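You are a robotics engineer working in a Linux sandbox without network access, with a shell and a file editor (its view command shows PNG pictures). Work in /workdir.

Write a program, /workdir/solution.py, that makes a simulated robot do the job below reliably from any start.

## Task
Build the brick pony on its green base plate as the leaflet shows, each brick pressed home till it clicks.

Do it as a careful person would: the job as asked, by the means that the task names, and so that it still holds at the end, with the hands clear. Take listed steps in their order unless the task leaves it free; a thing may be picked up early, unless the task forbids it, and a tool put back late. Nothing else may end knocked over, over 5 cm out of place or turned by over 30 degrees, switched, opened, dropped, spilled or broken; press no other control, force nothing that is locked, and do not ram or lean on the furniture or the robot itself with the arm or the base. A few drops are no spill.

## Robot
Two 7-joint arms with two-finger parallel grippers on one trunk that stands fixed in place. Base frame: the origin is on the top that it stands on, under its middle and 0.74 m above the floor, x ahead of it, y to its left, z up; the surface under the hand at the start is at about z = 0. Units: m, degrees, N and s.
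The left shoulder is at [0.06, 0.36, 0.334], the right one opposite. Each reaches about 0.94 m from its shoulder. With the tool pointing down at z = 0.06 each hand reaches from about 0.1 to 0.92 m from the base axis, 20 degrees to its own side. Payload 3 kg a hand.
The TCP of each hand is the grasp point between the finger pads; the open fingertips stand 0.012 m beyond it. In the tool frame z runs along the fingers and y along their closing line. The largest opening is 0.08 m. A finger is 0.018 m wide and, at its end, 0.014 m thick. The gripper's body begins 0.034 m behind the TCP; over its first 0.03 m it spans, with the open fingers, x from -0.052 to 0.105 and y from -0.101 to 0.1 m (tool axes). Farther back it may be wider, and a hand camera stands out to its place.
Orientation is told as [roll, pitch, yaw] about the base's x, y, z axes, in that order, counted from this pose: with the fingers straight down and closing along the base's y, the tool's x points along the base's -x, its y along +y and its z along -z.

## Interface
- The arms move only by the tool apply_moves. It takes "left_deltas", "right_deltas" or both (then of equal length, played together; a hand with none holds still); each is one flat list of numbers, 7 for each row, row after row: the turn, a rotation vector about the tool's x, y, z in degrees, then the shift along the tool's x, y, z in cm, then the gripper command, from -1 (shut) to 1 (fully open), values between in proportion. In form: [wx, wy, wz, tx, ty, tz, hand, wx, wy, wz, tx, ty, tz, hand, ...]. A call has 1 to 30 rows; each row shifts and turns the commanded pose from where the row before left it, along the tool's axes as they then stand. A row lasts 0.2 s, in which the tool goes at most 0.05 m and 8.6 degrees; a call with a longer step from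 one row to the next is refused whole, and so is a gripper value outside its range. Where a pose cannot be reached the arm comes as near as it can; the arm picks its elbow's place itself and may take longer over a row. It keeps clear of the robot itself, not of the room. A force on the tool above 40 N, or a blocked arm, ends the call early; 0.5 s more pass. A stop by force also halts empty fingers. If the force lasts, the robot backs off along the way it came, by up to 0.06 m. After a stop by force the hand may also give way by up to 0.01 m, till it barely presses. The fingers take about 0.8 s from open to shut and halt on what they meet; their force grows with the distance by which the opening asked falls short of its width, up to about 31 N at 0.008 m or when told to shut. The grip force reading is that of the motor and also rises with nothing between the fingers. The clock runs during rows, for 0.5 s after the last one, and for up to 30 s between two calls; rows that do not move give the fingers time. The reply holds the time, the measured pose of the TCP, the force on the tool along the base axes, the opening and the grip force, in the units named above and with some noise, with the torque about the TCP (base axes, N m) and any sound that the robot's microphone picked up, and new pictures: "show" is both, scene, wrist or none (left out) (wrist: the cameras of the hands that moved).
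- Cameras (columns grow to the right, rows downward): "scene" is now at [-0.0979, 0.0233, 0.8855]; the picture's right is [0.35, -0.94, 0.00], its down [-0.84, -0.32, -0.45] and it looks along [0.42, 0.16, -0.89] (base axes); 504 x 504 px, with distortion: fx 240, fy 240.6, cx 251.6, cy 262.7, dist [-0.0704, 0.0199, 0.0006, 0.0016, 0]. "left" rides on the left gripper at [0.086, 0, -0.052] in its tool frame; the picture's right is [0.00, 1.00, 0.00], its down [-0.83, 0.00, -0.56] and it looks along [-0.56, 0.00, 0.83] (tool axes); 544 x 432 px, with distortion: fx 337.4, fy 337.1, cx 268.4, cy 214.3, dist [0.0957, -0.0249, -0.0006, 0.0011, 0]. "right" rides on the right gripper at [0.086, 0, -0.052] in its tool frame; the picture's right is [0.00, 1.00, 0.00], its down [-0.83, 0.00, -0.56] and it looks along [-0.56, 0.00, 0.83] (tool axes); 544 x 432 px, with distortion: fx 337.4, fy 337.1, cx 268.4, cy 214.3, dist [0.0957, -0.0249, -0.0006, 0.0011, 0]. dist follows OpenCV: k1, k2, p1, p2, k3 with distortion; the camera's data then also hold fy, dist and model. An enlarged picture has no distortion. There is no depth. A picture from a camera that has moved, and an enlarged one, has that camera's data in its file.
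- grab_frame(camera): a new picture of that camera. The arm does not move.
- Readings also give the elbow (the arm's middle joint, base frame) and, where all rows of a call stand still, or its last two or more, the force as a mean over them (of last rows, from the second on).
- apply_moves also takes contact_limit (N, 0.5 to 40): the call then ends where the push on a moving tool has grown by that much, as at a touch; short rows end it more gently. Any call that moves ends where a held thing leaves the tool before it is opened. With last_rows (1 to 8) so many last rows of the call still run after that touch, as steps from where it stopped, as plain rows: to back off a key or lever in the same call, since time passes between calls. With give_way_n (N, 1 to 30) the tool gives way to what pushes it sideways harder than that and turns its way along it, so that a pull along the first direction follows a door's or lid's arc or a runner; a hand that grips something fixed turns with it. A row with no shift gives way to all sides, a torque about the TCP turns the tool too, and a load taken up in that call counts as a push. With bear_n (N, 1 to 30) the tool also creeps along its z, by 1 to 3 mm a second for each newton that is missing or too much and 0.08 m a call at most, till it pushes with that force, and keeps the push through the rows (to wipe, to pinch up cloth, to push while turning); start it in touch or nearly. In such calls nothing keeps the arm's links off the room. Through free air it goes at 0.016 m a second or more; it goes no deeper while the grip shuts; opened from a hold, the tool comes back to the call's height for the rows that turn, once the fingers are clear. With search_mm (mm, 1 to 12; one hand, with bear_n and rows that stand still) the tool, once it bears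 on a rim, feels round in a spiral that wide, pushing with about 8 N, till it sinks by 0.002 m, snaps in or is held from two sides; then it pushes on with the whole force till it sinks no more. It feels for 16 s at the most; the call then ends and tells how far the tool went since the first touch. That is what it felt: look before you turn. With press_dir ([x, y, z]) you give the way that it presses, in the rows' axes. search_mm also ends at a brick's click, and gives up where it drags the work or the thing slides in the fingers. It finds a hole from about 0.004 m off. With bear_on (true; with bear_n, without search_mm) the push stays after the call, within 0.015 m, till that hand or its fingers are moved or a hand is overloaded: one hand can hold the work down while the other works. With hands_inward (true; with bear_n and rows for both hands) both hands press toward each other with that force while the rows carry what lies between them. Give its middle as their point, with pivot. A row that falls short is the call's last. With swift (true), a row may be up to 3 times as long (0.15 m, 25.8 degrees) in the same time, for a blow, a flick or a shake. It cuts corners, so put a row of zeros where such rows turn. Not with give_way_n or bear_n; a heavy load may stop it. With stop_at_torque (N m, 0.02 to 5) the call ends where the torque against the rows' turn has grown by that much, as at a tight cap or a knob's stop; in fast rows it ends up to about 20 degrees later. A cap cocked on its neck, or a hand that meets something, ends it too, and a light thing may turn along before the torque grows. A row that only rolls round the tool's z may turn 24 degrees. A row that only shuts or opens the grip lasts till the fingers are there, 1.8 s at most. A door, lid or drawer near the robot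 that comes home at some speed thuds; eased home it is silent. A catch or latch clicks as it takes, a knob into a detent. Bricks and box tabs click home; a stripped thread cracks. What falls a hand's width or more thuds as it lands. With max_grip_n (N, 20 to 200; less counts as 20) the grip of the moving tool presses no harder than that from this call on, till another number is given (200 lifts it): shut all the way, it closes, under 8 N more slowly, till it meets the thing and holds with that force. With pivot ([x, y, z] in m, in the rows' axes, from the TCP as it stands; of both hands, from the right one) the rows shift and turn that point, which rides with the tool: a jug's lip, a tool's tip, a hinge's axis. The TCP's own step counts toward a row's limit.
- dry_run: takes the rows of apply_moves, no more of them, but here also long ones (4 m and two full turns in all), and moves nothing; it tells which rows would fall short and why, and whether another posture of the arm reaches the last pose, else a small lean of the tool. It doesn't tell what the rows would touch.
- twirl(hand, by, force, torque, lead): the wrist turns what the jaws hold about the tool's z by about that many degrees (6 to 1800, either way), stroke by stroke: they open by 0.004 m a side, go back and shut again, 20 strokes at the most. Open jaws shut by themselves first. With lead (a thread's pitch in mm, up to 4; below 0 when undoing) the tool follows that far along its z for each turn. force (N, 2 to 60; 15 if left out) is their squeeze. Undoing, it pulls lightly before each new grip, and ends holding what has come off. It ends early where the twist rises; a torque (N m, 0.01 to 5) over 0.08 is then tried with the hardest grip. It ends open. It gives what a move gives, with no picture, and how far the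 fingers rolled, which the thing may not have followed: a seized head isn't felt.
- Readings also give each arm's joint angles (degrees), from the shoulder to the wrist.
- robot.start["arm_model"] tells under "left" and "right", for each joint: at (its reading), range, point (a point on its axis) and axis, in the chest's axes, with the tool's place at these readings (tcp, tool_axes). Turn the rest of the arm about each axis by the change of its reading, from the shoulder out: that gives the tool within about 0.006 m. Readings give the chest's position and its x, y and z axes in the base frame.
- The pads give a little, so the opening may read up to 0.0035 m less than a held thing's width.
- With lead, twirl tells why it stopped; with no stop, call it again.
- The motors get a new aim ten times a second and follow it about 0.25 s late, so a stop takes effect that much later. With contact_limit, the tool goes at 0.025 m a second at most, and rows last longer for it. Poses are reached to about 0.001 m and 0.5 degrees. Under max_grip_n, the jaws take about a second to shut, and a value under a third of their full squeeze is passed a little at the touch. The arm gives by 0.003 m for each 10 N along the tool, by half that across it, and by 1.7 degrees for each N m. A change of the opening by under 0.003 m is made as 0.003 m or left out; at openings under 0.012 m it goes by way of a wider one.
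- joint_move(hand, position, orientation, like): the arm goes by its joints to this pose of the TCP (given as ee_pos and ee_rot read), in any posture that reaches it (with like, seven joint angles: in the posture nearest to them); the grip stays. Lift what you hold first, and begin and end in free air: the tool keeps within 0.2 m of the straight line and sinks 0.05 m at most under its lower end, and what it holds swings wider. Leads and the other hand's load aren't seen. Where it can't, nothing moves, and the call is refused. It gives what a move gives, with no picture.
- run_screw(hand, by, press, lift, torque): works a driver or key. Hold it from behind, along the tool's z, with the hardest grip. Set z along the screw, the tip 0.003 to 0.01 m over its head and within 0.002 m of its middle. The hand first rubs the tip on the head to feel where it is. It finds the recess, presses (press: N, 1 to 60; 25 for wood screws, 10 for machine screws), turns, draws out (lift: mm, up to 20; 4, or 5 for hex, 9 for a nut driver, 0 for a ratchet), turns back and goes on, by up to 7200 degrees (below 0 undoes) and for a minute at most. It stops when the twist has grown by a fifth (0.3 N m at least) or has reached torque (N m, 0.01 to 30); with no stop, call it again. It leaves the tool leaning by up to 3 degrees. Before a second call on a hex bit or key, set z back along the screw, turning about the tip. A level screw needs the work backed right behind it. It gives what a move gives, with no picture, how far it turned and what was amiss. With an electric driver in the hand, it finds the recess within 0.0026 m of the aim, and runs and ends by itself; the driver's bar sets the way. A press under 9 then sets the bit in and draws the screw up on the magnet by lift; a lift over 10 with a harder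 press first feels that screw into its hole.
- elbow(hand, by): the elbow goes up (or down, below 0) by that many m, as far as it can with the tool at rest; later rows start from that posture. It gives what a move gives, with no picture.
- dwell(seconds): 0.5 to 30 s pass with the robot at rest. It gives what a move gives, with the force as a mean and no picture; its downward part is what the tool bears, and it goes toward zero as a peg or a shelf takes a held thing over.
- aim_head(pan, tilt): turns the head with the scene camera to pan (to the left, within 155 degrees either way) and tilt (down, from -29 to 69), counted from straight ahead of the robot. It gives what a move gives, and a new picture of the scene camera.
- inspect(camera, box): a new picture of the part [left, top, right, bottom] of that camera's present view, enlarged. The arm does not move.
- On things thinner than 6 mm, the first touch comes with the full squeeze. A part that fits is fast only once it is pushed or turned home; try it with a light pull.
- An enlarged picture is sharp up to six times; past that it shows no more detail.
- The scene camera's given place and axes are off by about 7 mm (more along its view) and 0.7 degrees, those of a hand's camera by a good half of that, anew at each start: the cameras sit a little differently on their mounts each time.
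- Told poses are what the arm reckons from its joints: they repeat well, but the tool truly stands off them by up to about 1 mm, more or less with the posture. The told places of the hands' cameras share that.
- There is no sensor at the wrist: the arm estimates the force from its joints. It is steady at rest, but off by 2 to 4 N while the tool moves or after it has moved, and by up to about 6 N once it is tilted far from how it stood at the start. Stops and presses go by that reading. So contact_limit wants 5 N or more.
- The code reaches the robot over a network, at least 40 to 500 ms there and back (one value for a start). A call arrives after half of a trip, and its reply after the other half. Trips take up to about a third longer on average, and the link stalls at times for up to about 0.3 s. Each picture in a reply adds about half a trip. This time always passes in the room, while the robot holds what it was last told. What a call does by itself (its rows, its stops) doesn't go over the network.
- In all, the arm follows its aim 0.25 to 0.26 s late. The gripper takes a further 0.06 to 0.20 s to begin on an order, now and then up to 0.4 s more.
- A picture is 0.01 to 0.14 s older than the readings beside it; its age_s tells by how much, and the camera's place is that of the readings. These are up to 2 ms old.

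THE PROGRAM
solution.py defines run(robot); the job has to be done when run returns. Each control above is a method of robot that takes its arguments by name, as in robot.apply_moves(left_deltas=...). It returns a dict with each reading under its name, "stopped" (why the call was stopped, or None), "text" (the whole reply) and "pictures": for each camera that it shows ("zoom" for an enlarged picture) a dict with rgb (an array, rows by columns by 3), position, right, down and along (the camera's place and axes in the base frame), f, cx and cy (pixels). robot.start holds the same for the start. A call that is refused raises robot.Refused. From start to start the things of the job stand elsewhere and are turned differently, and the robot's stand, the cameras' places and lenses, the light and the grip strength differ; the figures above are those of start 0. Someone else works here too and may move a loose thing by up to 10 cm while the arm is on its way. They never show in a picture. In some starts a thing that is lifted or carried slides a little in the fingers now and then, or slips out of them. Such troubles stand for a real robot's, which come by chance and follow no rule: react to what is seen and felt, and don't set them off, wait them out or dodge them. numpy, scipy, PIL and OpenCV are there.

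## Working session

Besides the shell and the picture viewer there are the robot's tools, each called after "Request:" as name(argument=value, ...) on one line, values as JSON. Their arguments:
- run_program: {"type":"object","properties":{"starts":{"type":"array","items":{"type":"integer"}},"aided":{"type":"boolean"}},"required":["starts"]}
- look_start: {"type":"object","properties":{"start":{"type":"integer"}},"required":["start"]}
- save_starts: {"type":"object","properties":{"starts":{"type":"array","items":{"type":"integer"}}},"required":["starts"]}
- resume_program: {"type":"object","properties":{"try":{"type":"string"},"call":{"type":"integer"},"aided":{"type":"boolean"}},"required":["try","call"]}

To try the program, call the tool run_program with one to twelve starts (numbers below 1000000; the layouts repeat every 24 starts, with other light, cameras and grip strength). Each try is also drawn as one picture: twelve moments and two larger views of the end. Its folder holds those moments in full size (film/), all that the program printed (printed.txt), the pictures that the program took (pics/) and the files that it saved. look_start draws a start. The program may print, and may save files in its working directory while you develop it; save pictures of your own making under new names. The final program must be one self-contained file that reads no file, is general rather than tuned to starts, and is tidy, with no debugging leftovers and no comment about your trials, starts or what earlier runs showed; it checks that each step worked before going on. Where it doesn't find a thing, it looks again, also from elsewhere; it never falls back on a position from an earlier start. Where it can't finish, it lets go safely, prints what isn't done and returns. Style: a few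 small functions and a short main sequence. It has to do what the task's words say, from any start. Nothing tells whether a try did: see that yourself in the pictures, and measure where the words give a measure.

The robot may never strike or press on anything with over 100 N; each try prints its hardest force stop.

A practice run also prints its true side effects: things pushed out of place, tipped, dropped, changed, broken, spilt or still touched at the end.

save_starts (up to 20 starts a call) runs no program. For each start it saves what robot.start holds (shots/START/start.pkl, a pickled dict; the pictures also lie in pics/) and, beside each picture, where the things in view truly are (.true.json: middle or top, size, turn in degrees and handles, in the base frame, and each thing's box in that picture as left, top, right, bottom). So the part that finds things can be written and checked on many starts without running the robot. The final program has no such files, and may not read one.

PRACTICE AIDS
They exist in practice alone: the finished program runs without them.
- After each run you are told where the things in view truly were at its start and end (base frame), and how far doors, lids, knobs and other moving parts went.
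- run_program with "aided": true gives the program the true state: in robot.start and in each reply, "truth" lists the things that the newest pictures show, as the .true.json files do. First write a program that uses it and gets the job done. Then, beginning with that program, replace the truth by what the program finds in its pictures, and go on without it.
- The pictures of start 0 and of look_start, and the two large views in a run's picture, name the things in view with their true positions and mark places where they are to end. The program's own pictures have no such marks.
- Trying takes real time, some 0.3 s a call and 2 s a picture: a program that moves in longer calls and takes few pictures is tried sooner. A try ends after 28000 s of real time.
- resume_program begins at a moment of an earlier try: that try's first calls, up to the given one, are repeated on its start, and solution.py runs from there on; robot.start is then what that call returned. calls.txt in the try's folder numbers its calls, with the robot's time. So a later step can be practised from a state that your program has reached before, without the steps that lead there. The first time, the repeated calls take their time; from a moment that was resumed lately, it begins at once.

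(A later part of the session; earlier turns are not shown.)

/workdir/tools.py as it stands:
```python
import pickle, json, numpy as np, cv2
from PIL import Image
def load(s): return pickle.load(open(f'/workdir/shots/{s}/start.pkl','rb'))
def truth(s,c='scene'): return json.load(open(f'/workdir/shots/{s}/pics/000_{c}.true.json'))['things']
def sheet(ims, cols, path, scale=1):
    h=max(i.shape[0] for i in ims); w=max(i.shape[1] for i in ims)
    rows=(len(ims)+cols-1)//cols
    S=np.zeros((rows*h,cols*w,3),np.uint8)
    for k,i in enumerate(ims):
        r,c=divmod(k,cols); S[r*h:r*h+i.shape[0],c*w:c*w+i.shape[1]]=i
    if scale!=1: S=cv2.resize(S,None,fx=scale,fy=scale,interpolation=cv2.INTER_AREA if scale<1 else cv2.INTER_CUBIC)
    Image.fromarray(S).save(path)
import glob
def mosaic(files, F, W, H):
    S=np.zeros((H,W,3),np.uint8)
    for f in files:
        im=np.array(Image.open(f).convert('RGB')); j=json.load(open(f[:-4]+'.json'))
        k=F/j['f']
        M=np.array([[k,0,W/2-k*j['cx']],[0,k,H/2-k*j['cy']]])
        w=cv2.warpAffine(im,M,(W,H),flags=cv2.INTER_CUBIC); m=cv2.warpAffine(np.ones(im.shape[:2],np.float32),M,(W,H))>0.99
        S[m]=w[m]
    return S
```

Request:
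run_program(starts=[120,121,122,123,124,125,126,127,128,129,130,131])

```text
start 120: the program ran to its end; ended at 1477 s after 736 calls; force stops 0; side effects: none; picture: runs/044_start120/film.png
truly, at the start (base frame, m): green base plate middle [0.072, 0.21, 0.005], turned 1.0 degrees; orange round brick middle [0.4, 0.135, 0.012], turned -102.0 degrees; red round brick middle [0.465, 0.188, 0.012], turned -171.0 degrees; brown two-by-two brick middle [0.288, 0.391, 0.012], turned -32.0 degrees; white two-by-two brick middle [0.16, -0.012, 0.012], turned 124.0 degrees; white two-by-two brick middle [0.198, -0.201, 0.012], turned 48.0 degrees; white two-by-six brick middle [0.184, 0.078, 0.012], turned 80.0 degrees; white two-by-three brick middle [0.302, 0.279, 0.012], turned 128.0 degrees; blue two-by-two brick middle [0.26, 0.081, 0.012], turned -58.0 degrees; white two-by-two brick middle [0.464, 0.345, 0.012], turned -8.0 degrees; pink two-by-two sloped brick middle [0.3, 0.64, 0.012], turned 67.0 degrees; yellow two-by-two building tile middle [0.37, 0.027, 0.003], turned -171.0 degrees; white two-by-two brick middle [0.374, 0.229, 0.012], turned 58.0 degrees; pink two-by-two sloped brick middle [0.424, 0.422, 0.012], turned -2.0 degrees; white one-by-two brick middle [0.373, 0.602, 0.012], turned -2.0 degrees; white two-by-two sloped brick middle [0.107, -0.072, 0.012], turned -44.0 degrees
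truly, at the end (base frame, m): green base plate middle [0.262, 0.03, 0.005], turned 0.0 degrees; orange round brick middle [0.326, -0.002, 0.018], turned -90.0 degrees; red round brick middle [0.198, 0.062, 0.018], turned -180.0 degrees; white two-by-two brick middle [0.294, 0.03, 0.037], turned 90.0 degrees; white two-by-two brick middle [0.294, 0.029, 0.095], turned 0.0 degrees; white two-by-six brick middle [0.262, 0.029, 0.057], turned -180.0 degrees; white two-by-three brick middle [0.222, 0.029, 0.076], turned -180.0 degrees; blue two-by-two brick middle [0.262, 0.029, 0.076], turned -90.0 degrees; white two-by-two brick middle [0.294, 0.029, 0.076], turned 0.0 degrees; pink two-by-two sloped brick middle [0.278, 0.029, 0.133], turned 180.0 degrees; yellow two-by-two building tile middle [0.262, 0.029, 0.086], turned -180.0 degrees; white two-by-two brick middle [0.23, 0.029, 0.037], turned 90.0 degrees; white two-by-three brick middle [0.302, 0.029, 0.114], turned -180.0 degrees; pink two-by-two sloped brick middle [0.198, 0.029, 0.095], turned -180.0 degrees; white one-by-two brick middle [0.302, 0.029, 0.133], turned -90.0 degrees; white two-by-two sloped brick middle [0.326, 0.029, 0.133], turned 0.0 degrees

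start 121: the program ran to its end; ended at 2153 s after 987 calls; force stops 0; side effects: none; picture: runs/044_start121/film.png
truly, at the start (base frame, m): green base plate middle [0.304, 0.082, 0.005], turned 78.0 degrees; red round brick middle [0.427, -0.011, 0.012], turned -46.0 degrees; brown two-by-two brick middle [0.114, 0.131, 0.012], turned 125.0 degrees; brown two-by-two brick middle [0.367, 0.257, 0.012], turned 109.0 degrees; white two-by-two brick middle [0.226, -0.065, 0.012], turned -22.0 degrees; white two-by-two brick middle [0.392, -0.07, 0.012], turned -147.0 degrees; white two-by-six brick middle [0.188, -0.213, 0.012], turned 134.0 degrees; white two-by-three brick middle [0.176, 0.222, 0.012], turned -5.0 degrees; blue two-by-two brick middle [0.316, -0.091, 0.012], turned 92.0 degrees; white two-by-two brick middle [0.488, 0.474, 0.012], turned -16.0 degrees; pink two-by-two sloped brick middle [0.173, 0.293, 0.012], turned -25.0 degrees; yellow two-by-two building tile middle [0.422, -0.29, 0.003], turned 141.0 degrees; white two-by-two brick middle [0.284, 0.375, 0.012], turned -35.0 degrees; white two-by-three brick middle [0.497, 0.381, 0.012], turned -157.0 degrees; pink two-by-two sloped brick middle [0.404, 0.34, 0.012], turned 65.0 degrees; white one-by-two brick middle [0.236, 0.268, 0.012], turned 167.0 degrees
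truly, at the end (base frame, m): green base plate middle [0.26, 0.152, 0.005], turned 79.0 degrees; orange round brick middle [0.304, 0.208, 0.018], turned -101.0 degrees; red round brick middle [0.216, 0.096, 0.018], turned -11.0 degrees; brown two-by-two brick middle [0.254, 0.121, 0.018], turned 169.0 degrees; brown two-by-two brick middle [0.337, 0.001, 0.016], turned -17.0 degrees; white two-by-two brick middle [0.226, -0.065, 0.012], turned -22.0 degrees; white two-by-two brick middle [0.325, -0.184, 0.012], turned 149.0 degrees; white two-by-six brick middle [0.188, -0.213, 0.012], turned 134.0 degrees; white two-by-three brick middle [0.176, 0.222, 0.012], turned -5.0 degrees; blue two-by-two brick middle [0.316, -0.091, 0.012], turned 92.0 degrees; white two-by-two brick middle [0.488, 0.474, 0.012], turned -16.0 degrees; pink two-by-two sloped brick middle [0.173, 0.293, 0.012], turned -25.0 degrees; yellow two-by-two building tile middle [0.422, -0.29, 0.003], turned 141.0 degrees; white two-by-two brick middle [0.284, 0.375, 0.012], turned -35.0 degrees; white two-by-three brick middle [0.497, 0.381, 0.012], turned -157.0 degrees; pink two-by-two sloped brick middle [0.404, 0.34, 0.012], turned 65.0 degrees
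Not done: the last 17 pieces, because the pieces could not be brought into a good position

start 122: the program ran to its end; ended at 1373 s after 716 calls; force stops 0; side effects: none; picture: runs/044_start122/film.png
truly, at the start (base frame, m): green base plate middle [0.398, -0.106, 0.005], turned 16.0 degrees; orange round brick middle [0.474, 0.049, 0.012], turned -33.0 degrees; red round brick middle [0.254, -0.101, 0.012], turned 36.0 degrees; brown two-by-two brick middle [0.393, 0.115, 0.012], turned -36.0 degrees; brown two-by-two brick middle [0.367, 0.176, 0.012], turned -141.0 degrees; white two-by-two brick middle [0.196, -0.255, 0.012], turned 126.0 degrees; white two-by-two brick middle [0.432, -0.228, 0.012], turned -46.0 degrees; white two-by-six brick middle [0.24, -0.173, 0.012], turned -169.0 degrees; white two-by-three brick middle [0.334, 0.315, 0.012], turned 14.0 degrees; blue two-by-two brick middle [0.177, 0.004, 0.012], turned -61.0 degrees; white two-by-two brick middle [0.467, 0.229, 0.012], turned 40.0 degrees; pink two-by-two sloped brick middle [0.203, 0.186, 0.012], turned -48.0 degrees; yellow two-by-two building tile middle [0.415, -0.342, 0.003], turned -144.0 degrees; white two-by-two brick middle [0.06, 0.138, 0.012], turned 53.0 degrees; white two-by-three brick middle [0.295, 0.1, 0.012], turned -23.0 degrees; pink two-by-two sloped brick middle [0.299, 0.221, 0.012], turned 113.0 degrees
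truly, at the end (base frame, m): green base plate middle [0.401, -0.109, 0.005], turned 14.0 degrees; orange round brick middle [0.471, -0.125, 0.018], turned -76.0 degrees; red round brick middle [0.331, -0.093, 0.018], turned 14.0 degrees; brown two-by-two brick middle [0.37, -0.116, 0.018], turned 14.0 degrees; brown two-by-two brick middle [0.432, -0.101, 0.018], turned -166.0 degrees; white two-by-two brick middle [0.432, -0.101, 0.076], turned -76.0 degrees; white two-by-two brick middle [0.37, -0.116, 0.037], turned -76.0 degrees; white two-by-six brick middle [0.401, -0.109, 0.057], turned -166.0 degrees; white two-by-three brick middle [0.44, -0.099, 0.114], turned 14.0 degrees; blue two-by-two brick middle [0.401, -0.109, 0.076], turned -76.0 degrees; white two-by-two brick middle [0.432, -0.101, 0.037], turned -76.0 degrees; pink two-by-two sloped brick middle [0.417, -0.105, 0.134], turned -166.0 degrees; yellow two-by-two building tile middle [0.401, -0.109, 0.086], turned -77.0 degrees; white two-by-two brick middle [0.432, -0.101, 0.095], turned -166.0 degrees; white two-by-three brick middle [0.362, -0.118, 0.076], turned 14.0 degrees; pink two-by-two sloped brick middle [0.339, -0.124, 0.095], turned -166.0 degrees

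start 123: the program ran to its end; ended at 1744 s after 884 calls; force stops 0; side effects: none; picture: runs/044_start123/film.png
truly, at the start (base frame, m): green base plate middle [0.408, -0.104, 0.005], turned -5.0 degrees; orange round brick middle [0.391, 0.379, 0.012], turned 69.0 degrees; red round brick middle [0.136, 0.048, 0.012], turned 61.0 degrees; brown two-by-two brick middle [0.347, 0.488, 0.012], turned -114.0 degrees; brown two-by-two brick middle [0.372, 0.059, 0.012], turned 12.0 degrees; white two-by-two brick middle [0.014, -0.151, 0.012], turned -3.0 degrees; white two-by-two brick middle [0.128, -0.147, 0.012], turned 71.0 degrees; white two-by-six brick middle [0.228, 0.061, 0.012], turned 169.0 degrees; white two-by-three brick middle [0.105, 0.187, 0.012], turned -11.0 degrees; blue two-by-two brick middle [0.275, -0.021, 0.012], turned 101.0 degrees; white two-by-two brick middle [0.464, 0.206, 0.012], turned 132.0 degrees; yellow two-by-two building tile middle [0.267, -0.075, 0.003], turned 64.0 degrees; white two-by-two brick middle [0.219, 0.338, 0.012], turned 13.0 degrees; white two-by-three brick middle [0.323, 0.433, 0.012], turned 0.0 degrees; pink two-by-two sloped brick middle [0.475, 0.36, 0.012], turned -17.0 degrees; white one-by-two brick middle [0.379, 0.233, 0.012], turned 78.0 degrees
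truly, at the end (base frame, m): green base plate middle [0.41, -0.11, 0.005], turned -4.0 degrees; orange round brick middle [0.348, -0.074, 0.018], turned -4.0 degrees; red round brick middle [0.471, -0.146, 0.018], turned 176.0 degrees; brown two-by-two brick middle [0.378, -0.108, 0.018], turned 176.0 degrees; white two-by-two brick middle [0.378, -0.108, 0.037], turned -94.0 degrees; white two-by-six brick middle [0.41, -0.11, 0.057], turned 176.0 degrees; pink two-by-two sloped brick middle [0.394, -0.109, 0.133], turned -4.0 degrees; yellow two-by-two building tile middle [0.41, -0.11, 0.086], turned 86.0 degrees; white two-by-three brick middle [0.45, -0.112, 0.076], turned -4.0 degrees; pink two-by-two sloped brick middle [0.474, -0.114, 0.095], turned -3.0 degrees; white two-by-two sloped brick middle [0.346, -0.106, 0.133], turned 176.0 degrees; pink two-by-two building plate middle [0.378, -0.108, 0.146], turned -94.0 degrees; white round brick middle [0.371, -0.099, 0.159], turned 140.0 degrees; white round brick middle [0.37, -0.115, 0.159], turned -115.0 degrees

start 124: the program ran to its end; ended at 1737 s after 830 calls; force stops 0; side effects: none; picture: runs/044_start124/film.png
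truly, at the start (base frame, m): green base plate middle [0.297, -0.187, 0.005], turned -78.0 degrees; orange round brick middle [0.45, 0.111, 0.012], turned -92.0 degrees; red round brick middle [0.241, -0.06, 0.012], turned 167.0 degrees; brown two-by-two brick middle [0.181, 0.086, 0.012], turned 165.0 degrees; brown two-by-two brick middle [0.241, 0.307, 0.012], turned 29.0 degrees; white two-by-two brick middle [0.307, -0.449, 0.012], turned 81.0 degrees; white two-by-two brick middle [0.175, -0.361, 0.012], turned 124.0 degrees; white two-by-three brick middle [0.304, -0.04, 0.012], turned -142.0 degrees; blue two-by-two brick middle [0.282, -0.546, 0.012], turned -161.0 degrees; white two-by-two brick middle [0.361, 0.313, 0.012], turned -112.0 degrees; pink two-by-two sloped brick middle [0.308, -0.322, 0.012], turned -6.0 degrees; yellow two-by-two building tile middle [0.438, -0.158, 0.003], turned -172.0 degrees; white two-by-two brick middle [0.455, -0.036, 0.012], turned -59.0 degrees; white two-by-three brick middle [0.355, 0.048, 0.012], turned -171.0 degrees; pink two-by-two sloped brick middle [0.07, -0.131, 0.012], turned 112.0 degrees; white one-by-two brick middle [0.387, 0.128, 0.012], turned 25.0 degrees
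truly, at the end (base frame, m): green base plate middle [0.298, -0.187, 0.005], turned -76.0 degrees; orange round brick middle [0.313, -0.117, 0.018], turned -76.0 degrees; red round brick middle [0.283, -0.257, 0.018], turned -166.0 degrees; brown two-by-two brick middle [0.306, -0.218, 0.018], turned -166.0 degrees; brown two-by-two brick middle [0.29, -0.156, 0.018], turned 104.0 degrees; white two-by-two brick middle [0.29, -0.156, 0.076], turned 104.0 degrees; white two-by-two brick middle [0.29, -0.156, 0.095], turned -76.0 degrees; white two-by-six brick middle [0.298, -0.187, 0.057], turned 104.0 degrees; white two-by-three brick middle [0.288, -0.149, 0.114], turned -76.0 degrees; blue two-by-two brick middle [0.298, -0.187, 0.076], turned -76.0 degrees; white two-by-two brick middle [0.29, -0.156, 0.037], turned -166.0 degrees; pink two-by-two sloped brick middle [0.314, -0.249, 0.095], turned -76.0 degrees; yellow two-by-two building tile middle [0.298, -0.187, 0.087], turned 104.0 degrees; white two-by-two brick middle [0.306, -0.218, 0.037], turned -166.0 degrees; white two-by-three brick middle [0.308, -0.226, 0.076], turned 104.0 degrees; pink two-by-two sloped brick middle [0.294, -0.172, 0.133], turned -75.0 degrees

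start 125: the program ran to its end; ended at 2215 s after 920 calls; force stops 0; side effects: none; picture: runs/044_start125/film.png
truly, at the start (base frame, m): green base plate middle [0.255, -0.028, 0.005], turned -63.0 degrees; orange round brick middle [0.476, 0.098, 0.012], turned -18.0 degrees; red round brick middle [0.366, 0.474, 0.012], turned -21.0 degrees; brown two-by-two brick middle [0.232, 0.178, 0.012], turned 45.0 degrees; brown two-by-two brick middle [0.441, 0.269, 0.012], turned 78.0 degrees; white two-by-two brick middle [0.405, -0.277, 0.012], turned 114.0 degrees; white two-by-two brick middle [0.308, -0.25, 0.012], turned 22.0 degrees; white two-by-six brick middle [0.251, -0.356, 0.012], turned 92.0 degrees; white two-by-three brick middle [0.369, 0.039, 0.012], turned 82.0 degrees; blue two-by-two brick middle [0.424, -0.207, 0.012], turned -58.0 degrees; white two-by-two brick middle [0.456, 0.004, 0.012], turned 174.0 degrees; pink two-by-two sloped brick middle [0.222, -0.264, 0.012], turned 22.0 degrees; yellow two-by-two building tile middle [0.337, -0.47, 0.003], turned 147.0 degrees; white two-by-two brick middle [0.496, 0.378, 0.012], turned -72.0 degrees; pink two-by-two sloped brick middle [0.085, -0.025, 0.012], turned -83.0 degrees; white one-by-two brick middle [0.403, 0.131, 0.012], turned -138.0 degrees
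truly, at the end (base frame, m): green base plate middle [0.249, -0.031, 0.005], turned -63.0 degrees; orange round brick middle [0.249, 0.041, 0.018], turned -63.0 degrees; red round brick middle [0.249, -0.102, 0.018], turned -153.0 degrees; brown two-by-two brick middle [0.235, -0.002, 0.018], turned 27.0 degrees; brown two-by-two brick middle [0.263, -0.059, 0.018], turned 27.0 degrees; white two-by-two brick middle [0.263, -0.059, 0.037], turned 117.0 degrees; white two-by-two brick middle [0.235, -0.002, 0.095], turned 27.0 degrees; white two-by-six brick middle [0.249, -0.031, 0.057], turned -63.0 degrees; white two-by-three brick middle [0.267, -0.067, 0.076], turned 117.0 degrees; blue two-by-two brick middle [0.249, -0.031, 0.076], turned -63.0 degrees; white two-by-two brick middle [0.235, -0.002, 0.037], turned -63.0 degrees; pink two-by-two sloped brick middle [0.278, -0.088, 0.095], turned -63.0 degrees; yellow two-by-two building tile middle [0.249, -0.031, 0.087], turned -63.0 degrees; white two-by-two brick middle [0.235, -0.002, 0.076], turned -153.0 degrees; white two-by-three brick middle [0.231, 0.005, 0.114], turned -63.0 degrees; pink two-by-two sloped brick middle [0.242, -0.016, 0.133], turned -64.0 degrees

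start 126: the program ran to its end; ended at 1688 s after 807 calls; force stops 0; side effects: none; picture: runs/044_start126/film.png
truly, at the start (base frame, m): green base plate middle [0.306, 0.141, 0.005], turned -92.0 degrees; orange round brick middle [0.235, 0.329, 0.012], turned -8.0 degrees; brown two-by-two brick middle [0.432, 0.059, 0.012], turned 96.0 degrees; white two-by-two brick middle [0.198, -0.285, 0.012], turned 116.0 degrees; white two-by-two brick middle [0.31, -0.266, 0.012], turned -163.0 degrees; white two-by-six brick middle [0.399, -0.185, 0.012], turned 23.0 degrees; white two-by-three brick middle [0.326, 0.415, 0.012], turned 34.0 degrees; blue two-by-two brick middle [0.263, -0.194, 0.012], turned -10.0 degrees; pink two-by-two sloped brick middle [0.283, -0.013, 0.012], turned 71.0 degrees; yellow two-by-two building tile middle [0.33, -0.101, 0.003], turned 82.0 degrees; white two-by-two brick middle [0.079, 0.14, 0.012], turned -115.0 degrees; white two-by-three brick middle [0.409, 0.144, 0.012], turned 77.0 degrees; pink two-by-two sloped brick middle [0.192, 0.153, 0.012], turned -130.0 degrees; white one-by-two brick middle [0.424, 0.4, 0.012], turned 79.0 degrees; white two-by-two sloped brick middle [0.161, -0.188, 0.012], turned -37.0 degrees; pink two-by-two building plate middle [0.434, -0.003, 0.005], turned 90.0 degrees
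truly, at the end (base frame, m): green base plate middle [0.307, 0.143, 0.005], turned -90.0 degrees; red round brick middle [0.275, 0.079, 0.018], turned 90.0 degrees; brown two-by-two brick middle [0.307, 0.175, 0.018], turned 180.0 degrees; brown two-by-two brick middle [0.307, 0.111, 0.018], turned 0.0 degrees; white two-by-two brick middle [0.307, 0.175, 0.076], turned 90.0 degrees; white two-by-two brick middle [0.307, 0.111, 0.037], turned 180.0 degrees; white two-by-six brick middle [0.307, 0.143, 0.057], turned 90.0 degrees; white two-by-three brick middle [0.307, 0.183, 0.114], turned -90.0 degrees; blue two-by-two brick middle [0.307, 0.143, 0.076], turned 0.0 degrees; white two-by-two brick middle [0.307, 0.175, 0.095], turned -90.0 degrees; pink two-by-two sloped brick middle [0.307, 0.159, 0.133], turned -90.0 degrees; yellow two-by-two building tile middle [0.307, 0.143, 0.087], turned 90.0 degrees; white two-by-two brick middle [0.307, 0.175, 0.037], turned 0.0 degrees; white two-by-three brick middle [0.307, 0.103, 0.076], turned 90.0 degrees; pink two-by-two sloped brick middle [0.307, 0.079, 0.095], turned -90.0 degrees; white one-by-two brick middle [0.307, 0.183, 0.133], turned 180.0 degrees

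start 127: the program ran to its end; ended at 1407 s after 723 calls; force stops 0; side effects: none; picture: runs/044_start127/film.png
truly, at the start (base frame, m): green base plate middle [0.331, -0.252, 0.005], turned -97.0 degrees; orange round brick middle [0.436, 0.125, 0.012], turned -107.0 degrees; red round brick middle [0.094, -0.008, 0.012], turned -12.0 degrees; brown two-by-two brick middle [0.151, 0.154, 0.012], turned 57.0 degrees; brown two-by-two brick middle [0.321, 0.184, 0.012], turned -8.0 degrees; white two-by-two brick middle [0.043, -0.218, 0.012], turned 162.0 degrees; white two-by-six brick middle [0.197, -0.275, 0.012], turned 179.0 degrees; white two-by-three brick middle [0.218, 0.305, 0.012], turned 136.0 degrees; blue two-by-two brick middle [0.174, -0.364, 0.012], turned -93.0 degrees; white two-by-two brick middle [0.384, 0.081, 0.012], turned -175.0 degrees; pink two-by-two sloped brick middle [0.15, -0.091, 0.012], turned -6.0 degrees; yellow two-by-two building tile middle [0.189, -0.21, 0.003], turned 106.0 degrees; white two-by-two brick middle [0.374, 0.019, 0.012], turned 123.0 degrees; white two-by-three brick middle [0.216, -0.132, 0.012], turned -1.0 degrees; pink two-by-two sloped brick middle [0.419, -0.104, 0.012], turned -22.0 degrees; white one-by-two brick middle [0.282, 0.082, 0.012], turned 78.0 degrees
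truly, at the end (base frame, m): green base plate middle [0.384, -0.119, 0.005], turned -95.0 degrees; orange round brick middle [0.421, -0.057, 0.018], turned -95.0 degrees; red round brick middle [0.347, -0.18, 0.018], turned -95.0 degrees; brown two-by-two brick middle [0.386, -0.087, 0.018], turned -5.0 degrees; brown two-by-two brick middle [0.381, -0.15, 0.018], turned -95.0 degrees; white two-by-two brick middle [0.387, -0.087, 0.095], turned 175.0 degrees; white two-by-two brick middle [0.387, -0.087, 0.076], turned 175.0 degrees; white two-by-six brick middle [0.384, -0.119, 0.057], turned 85.0 degrees; white two-by-three brick middle [0.387, -0.079, 0.114], turned 85.0 degrees; blue two-by-two brick middle [0.384, -0.119, 0.076], turned -5.0 degrees; white two-by-two brick middle [0.386, -0.087, 0.037], turned 175.0 degrees; pink two-by-two sloped brick middle [0.386, -0.102, 0.133], turned -95.0 degrees; yellow two-by-two building tile middle [0.384, -0.119, 0.086], turned 85.0 degrees; white two-by-two brick middle [0.381, -0.15, 0.037], turned 85.0 degrees; white two-by-three brick middle [0.381, -0.158, 0.076], turned 85.0 degrees; pink two-by-two sloped brick middle [0.379, -0.182, 0.095], turned -94.0 degrees

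start 128: the program ran to its end; ended at 1583 s after 825 calls; force stops 0; side effects: none; picture: runs/044_start128/film.png
truly, at the start (base frame, m): green base plate middle [0.377, 0.176, 0.005], turned -6.0 degrees; orange round brick middle [0.219, 0.359, 0.012], turned -14.0 degrees; red round brick middle [0.457, 0.319, 0.012], turned 100.0 degrees; brown two-by-two brick middle [0.232, 0.289, 0.012], turned -81.0 degrees; brown two-by-two brick middle [0.332, 0.504, 0.012], turned 162.0 degrees; white two-by-two brick middle [0.239, 0.122, 0.012], turned -50.0 degrees; white two-by-two brick middle [0.431, 0.043, 0.012], turned -26.0 degrees; white two-by-six brick middle [0.273, -0.092, 0.012], turned -110.0 degrees; white two-by-three brick middle [0.284, 0.595, 0.012], turned -48.0 degrees; blue two-by-two brick middle [0.112, -0.237, 0.012], turned -7.0 degrees; white two-by-two brick middle [0.174, 0.26, 0.012], turned -124.0 degrees; pink two-by-two sloped brick middle [0.388, 0.451, 0.012], turned -85.0 degrees; yellow two-by-two building tile middle [0.154, 0.097, 0.003], turned -39.0 degrees; white two-by-two brick middle [0.254, 0.417, 0.012], turned 40.0 degrees; white two-by-three brick middle [0.35, 0.075, 0.012], turned 179.0 degrees; pink two-by-two sloped brick middle [0.319, 0.316, 0.012], turned 36.0 degrees
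truly, at the end (base frame, m): green base plate middle [0.377, 0.178, 0.005], turned -5.0 degrees; orange round brick middle [0.316, 0.215, 0.018], turned -5.0 degrees; red round brick middle [0.439, 0.141, 0.018], turned 85.0 degrees; brown two-by-two brick middle [0.345, 0.181, 0.018], turned -5.0 degrees; brown two-by-two brick middle [0.409, 0.176, 0.018], turned 85.0 degrees; white two-by-two brick middle [0.345, 0.181, 0.037], turned -95.0 degrees; white two-by-two brick middle [0.409, 0.176, 0.037], turned -5.0 degrees; white two-by-six brick middle [0.377, 0.178, 0.057], turned 175.0 degrees; white two-by-three brick middle [0.417, 0.175, 0.076], turned 175.0 degrees; blue two-by-two brick middle [0.377, 0.179, 0.076], turned -5.0 degrees; white two-by-two brick middle [0.346, 0.181, 0.095], turned 175.0 degrees; pink two-by-two sloped brick middle [0.441, 0.173, 0.095], turned -5.0 degrees; yellow two-by-two building tile middle [0.377, 0.179, 0.087], turned -5.0 degrees; white two-by-two brick middle [0.345, 0.181, 0.076], turned -5.0 degrees; white two-by-three brick middle [0.338, 0.182, 0.114], turned 175.0 degrees; pink two-by-two sloped brick middle [0.362, 0.18, 0.133], turned -5.0 degrees

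start 129: the program ran to its end; ended at 1284 s after 652 calls; force stops 0; side effects: none; picture: runs/044_start129/film.png
truly, at the start (base frame, m): green base plate middle [0.303, -0.113, 0.005], turned -180.0 degrees; orange round brick middle [0.437, -0.08, 0.012], turned 155.0 degrees; red round brick middle [0.461, 0.188, 0.012], turned -93.0 degrees; brown two-by-two brick middle [0.191, 0.07, 0.012], turned -124.0 degrees; brown two-by-two brick middle [0.262, 0.108, 0.012], turned -150.0 degrees; white two-by-two brick middle [0.08, -0.107, 0.012], turned 59.0 degrees; white two-by-two brick middle [0.294, -0.257, 0.012], turned -123.0 degrees; white two-by-six brick middle [0.353, -0.478, 0.012], turned -1.0 degrees; white two-by-three brick middle [0.108, -0.039, 0.012], turned 16.0 degrees; blue two-by-two brick middle [0.438, -0.243, 0.012], turned 152.0 degrees; white two-by-two brick middle [0.479, -0.143, 0.012], turned 24.0 degrees; pink two-by-two sloped brick middle [0.218, 0.224, 0.012], turned -153.0 degrees; yellow two-by-two building tile middle [0.226, -0.231, 0.003], turned 37.0 degrees; white two-by-two brick middle [0.395, 0.178, 0.012], turned -110.0 degrees; white two-by-three brick middle [0.331, 0.036, 0.012], turned 72.0 degrees; pink two-by-two sloped brick middle [0.131, 0.16, 0.012], turned 143.0 degrees
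truly, at the end (base frame, m): green base plate middle [0.305, -0.112, 0.005], turned 179.0 degrees; orange round brick middle [0.368, -0.145, 0.018], turned 179.0 degrees; red round brick middle [0.241, -0.079, 0.018], turned -91.0 degrees; brown two-by-two brick middle [0.273, -0.112, 0.018], turned 179.0 degrees; white two-by-two brick middle [0.337, -0.112, 0.095], turned -91.0 degrees; white two-by-six brick middle [0.305, -0.112, 0.057], turned -1.0 degrees; white two-by-three brick middle [0.345, -0.112, 0.114], turned 179.0 degrees; blue two-by-two brick middle [0.305, -0.112, 0.076], turned 179.0 degrees; pink two-by-two sloped brick middle [0.321, -0.112, 0.133], turned 179.0 degrees; yellow two-by-two building tile middle [0.305, -0.112, 0.086], turned 179.0 degrees; white two-by-three brick middle [0.265, -0.111, 0.076], turned -1.0 degrees; pink two-by-two sloped brick middle [0.241, -0.111, 0.095], turned 179.0 degrees; white two-by-two sloped brick middle [0.369, -0.113, 0.133], turned -1.0 degrees; pink two-by-two building plate middle [0.337, -0.112, 0.146], turned 89.0 degrees; white round brick middle [0.345, -0.12, 0.159], turned 82.0 degrees; white round brick middle [0.345, -0.104, 0.159], turned -155.0 degrees

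start 130: the program ran to its end; ended at 1479 s after 817 calls; force stops 0; side effects: none; picture: runs/044_start130/film.png
truly, at the start (base frame, m): green base plate middle [0.396, -0.26, 0.005], turned 55.0 degrees; orange round brick middle [0.251, 0.272, 0.012], turned -93.0 degrees; red round brick middle [0.273, -0.043, 0.012], turned -13.0 degrees; brown two-by-two brick middle [0.387, 0.004, 0.012], turned 23.0 degrees; brown two-by-two brick middle [0.44, 0.242, 0.012], turned 51.0 degrees; white two-by-two brick middle [0.135, 0.057, 0.012], turned 78.0 degrees; white two-by-six brick middle [0.232, 0.017, 0.012], turned 170.0 degrees; white two-by-three brick middle [0.326, 0.213, 0.012], turned 26.0 degrees; blue two-by-two brick middle [0.312, -0.12, 0.012], turned -24.0 degrees; white two-by-two brick middle [0.392, 0.407, 0.012], turned 142.0 degrees; pink two-by-two sloped brick middle [0.319, 0.088, 0.012], turned 175.0 degrees; yellow two-by-two building tile middle [0.2, 0.125, 0.003], turned 21.0 degrees; white two-by-two brick middle [0.195, 0.191, 0.012], turned -36.0 degrees; white two-by-three brick middle [0.322, 0.337, 0.012], turned -78.0 degrees; pink two-by-two sloped brick middle [0.48, 0.143, 0.012], turned 51.0 degrees; white one-by-two brick middle [0.252, 0.388, 0.012], turned 111.0 degrees
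truly, at the end (base frame, m): green base plate middle [0.408, -0.152, 0.005], turned 56.0 degrees; orange round brick middle [0.47, -0.116, 0.018], turned 146.0 degrees; red round brick middle [0.346, -0.188, 0.018], turned -34.0 degrees; brown two-by-two brick middle [0.39, -0.179, 0.018], turned 56.0 degrees; brown two-by-two brick middle [0.426, -0.125, 0.018], turned 56.0 degrees; white two-by-two brick middle [0.426, -0.125, 0.076], turned -34.0 degrees; white two-by-two brick middle [0.426, -0.125, 0.095], turned -124.0 degrees; white two-by-six brick middle [0.408, -0.152, 0.057], turned -124.0 degrees; white two-by-three brick middle [0.386, -0.185, 0.076], turned 56.0 degrees; blue two-by-two brick middle [0.408, -0.152, 0.076], turned 56.0 degrees; white two-by-two brick middle [0.426, -0.125, 0.037], turned 56.0 degrees; pink two-by-two sloped brick middle [0.417, -0.139, 0.133], turned -124.0 degrees; yellow two-by-two building tile middle [0.408, -0.152, 0.087], turned -34.0 degrees; white two-by-two brick middle [0.39, -0.179, 0.037], turned -124.0 degrees; white two-by-three brick middle [0.431, -0.119, 0.114], turned -124.0 degrees; pink two-by-two sloped brick middle [0.373, -0.205, 0.095], turned -124.0 degrees

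start 131: the program ran to its end; ended at 1328 s after 689 calls; force stops 1, the hardest at 40 N; side effects: none; picture: runs/044_start131/film.png
truly, at the start (base frame, m): green base plate middle [0.188, 0.164, 0.005], turned 22.0 degrees; orange round brick middle [0.271, -0.103, 0.012], turned 169.0 degrees; red round brick middle [0.492, 0.255, 0.012], turned 77.0 degrees; brown two-by-two brick middle [0.344, 0.183, 0.012], turned 90.0 degrees; brown two-by-two brick middle [0.356, 0.092, 0.012], turned -172.0 degrees; white two-by-two brick middle [0.207, -0.448, 0.012], turned -92.0 degrees; white two-by-two brick middle [0.218, -0.184, 0.012], turned 116.0 degrees; white two-by-six brick middle [0.422, -0.409, 0.012], turned -11.0 degrees; white two-by-three brick middle [0.412, 0.019, 0.012], turned 59.0 degrees; blue two-by-two brick middle [0.347, -0.285, 0.012], turned -122.0 degrees; white two-by-two brick middle [0.329, 0.359, 0.012], turned -57.0 degrees; pink two-by-two sloped brick middle [0.248, 0.451, 0.012], turned -38.0 degrees; yellow two-by-two building tile middle [0.22, -0.258, 0.003], turned 53.0 degrees; white two-by-two brick middle [0.214, 0.351, 0.012], turned 134.0 degrees; white two-by-three brick middle [0.11, -0.04, 0.012], turned 84.0 degrees; pink two-by-two sloped brick middle [0.476, 0.48, 0.012], turned -155.0 degrees
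truly, at the end (base frame, m): green base plate middle [0.257, 0.033, 0.005], turned 21.0 degrees; orange round brick middle [0.328, 0.026, 0.018], turned -159.0 degrees; red round brick middle [0.186, 0.041, 0.018], turned 111.0 degrees; brown two-by-two brick middle [0.287, 0.045, 0.018], turned 111.0 degrees; brown two-by-two brick middle [0.227, 0.022, 0.018], turned -159.0 degrees; white two-by-two brick middle [0.287, 0.045, 0.076], turned -69.0 degrees; white two-by-two brick middle [0.227, 0.022, 0.037], turned 111.0 degrees; white two-by-six brick middle [0.257, 0.033, 0.057], turned 21.0 degrees; white two-by-three brick middle [0.22, 0.019, 0.076], turned 21.0 degrees; blue two-by-two brick middle [0.257, 0.033, 0.076], turned -69.0 degrees; white two-by-two brick middle [0.287, 0.045, 0.037], turned -159.0 degrees; pink two-by-two sloped brick middle [0.272, 0.039, 0.133], turned -159.0 degrees; yellow two-by-two building tile middle [0.257, 0.033, 0.086], turned 111.0 degrees; white two-by-two brick middle [0.287, 0.045, 0.095], turned -69.0 degrees; white two-by-three brick middle [0.295, 0.048, 0.114], turned 21.0 degrees; pink two-by-two sloped brick middle [0.197, 0.011, 0.095], turned -159.0 degrees
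```

```bash
cd /workdir; mkdir -p old44 && cp p_*.py solution.py old44/; for s in $(seq 120 131); do echo "== $s: $(cat runs/044_start$s/printed.txt | cut -c1-200)  pics $(ls runs/044_start$s/pics/*.png | wc -l)"; done; cat sp.py; ls runs/044_start121 runs/044_start121/film
```

```text
== 120:   pics 121
== 121: Not done: the last 17 pieces, because the pieces could not be brought into a good position  pics 198
== 122:   pics 125
== 123:   pics 161
== 124:   pics 124
== 125:   pics 185
== 126:   pics 124
== 127:   pics 122
== 128:   pics 138
== 129:   pics 116
== 130:   pics 127
== 131:   pics 113
"""python sp.py RUN [scale] n... : sheet of pics by number"""
import sys,glob,numpy as np,cv2
from PIL import Image
from tools import sheet
d=sys.argv[1]; a=sys.argv[2:]; sc=1
if '.' in a[0]: sc=float(a.pop(0))
ims=[]
for n in a:
    f=glob.glob(f'runs/{d}/pics/{int(n):03d}_*.png')[0]; im=np.array(Image.open(f).convert('RGB'))
    if im.shape[1]!=544: im=cv2.resize(im,(432,432))
    cv2.putText(im,f.split('/')[-1][:-4],(5,30),0,1,(255,255,0),2); ims.append(im)
sheet(ims,min(int(2.6/sc),len(ims)),'v/show.png',sc)
runs/044_start121:
calls.txt
film
film.png
pics
printed.txt
solution.py

runs/044_start121/film:
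00_0s.png
01_39s.png
02_119s.png
03_180s.png
04_356s.png
05_495s.png
06_779s.png
07_1071s.png
08_1321s.png
09_1543s.png
10_1900s.png
11_2153s.png
```

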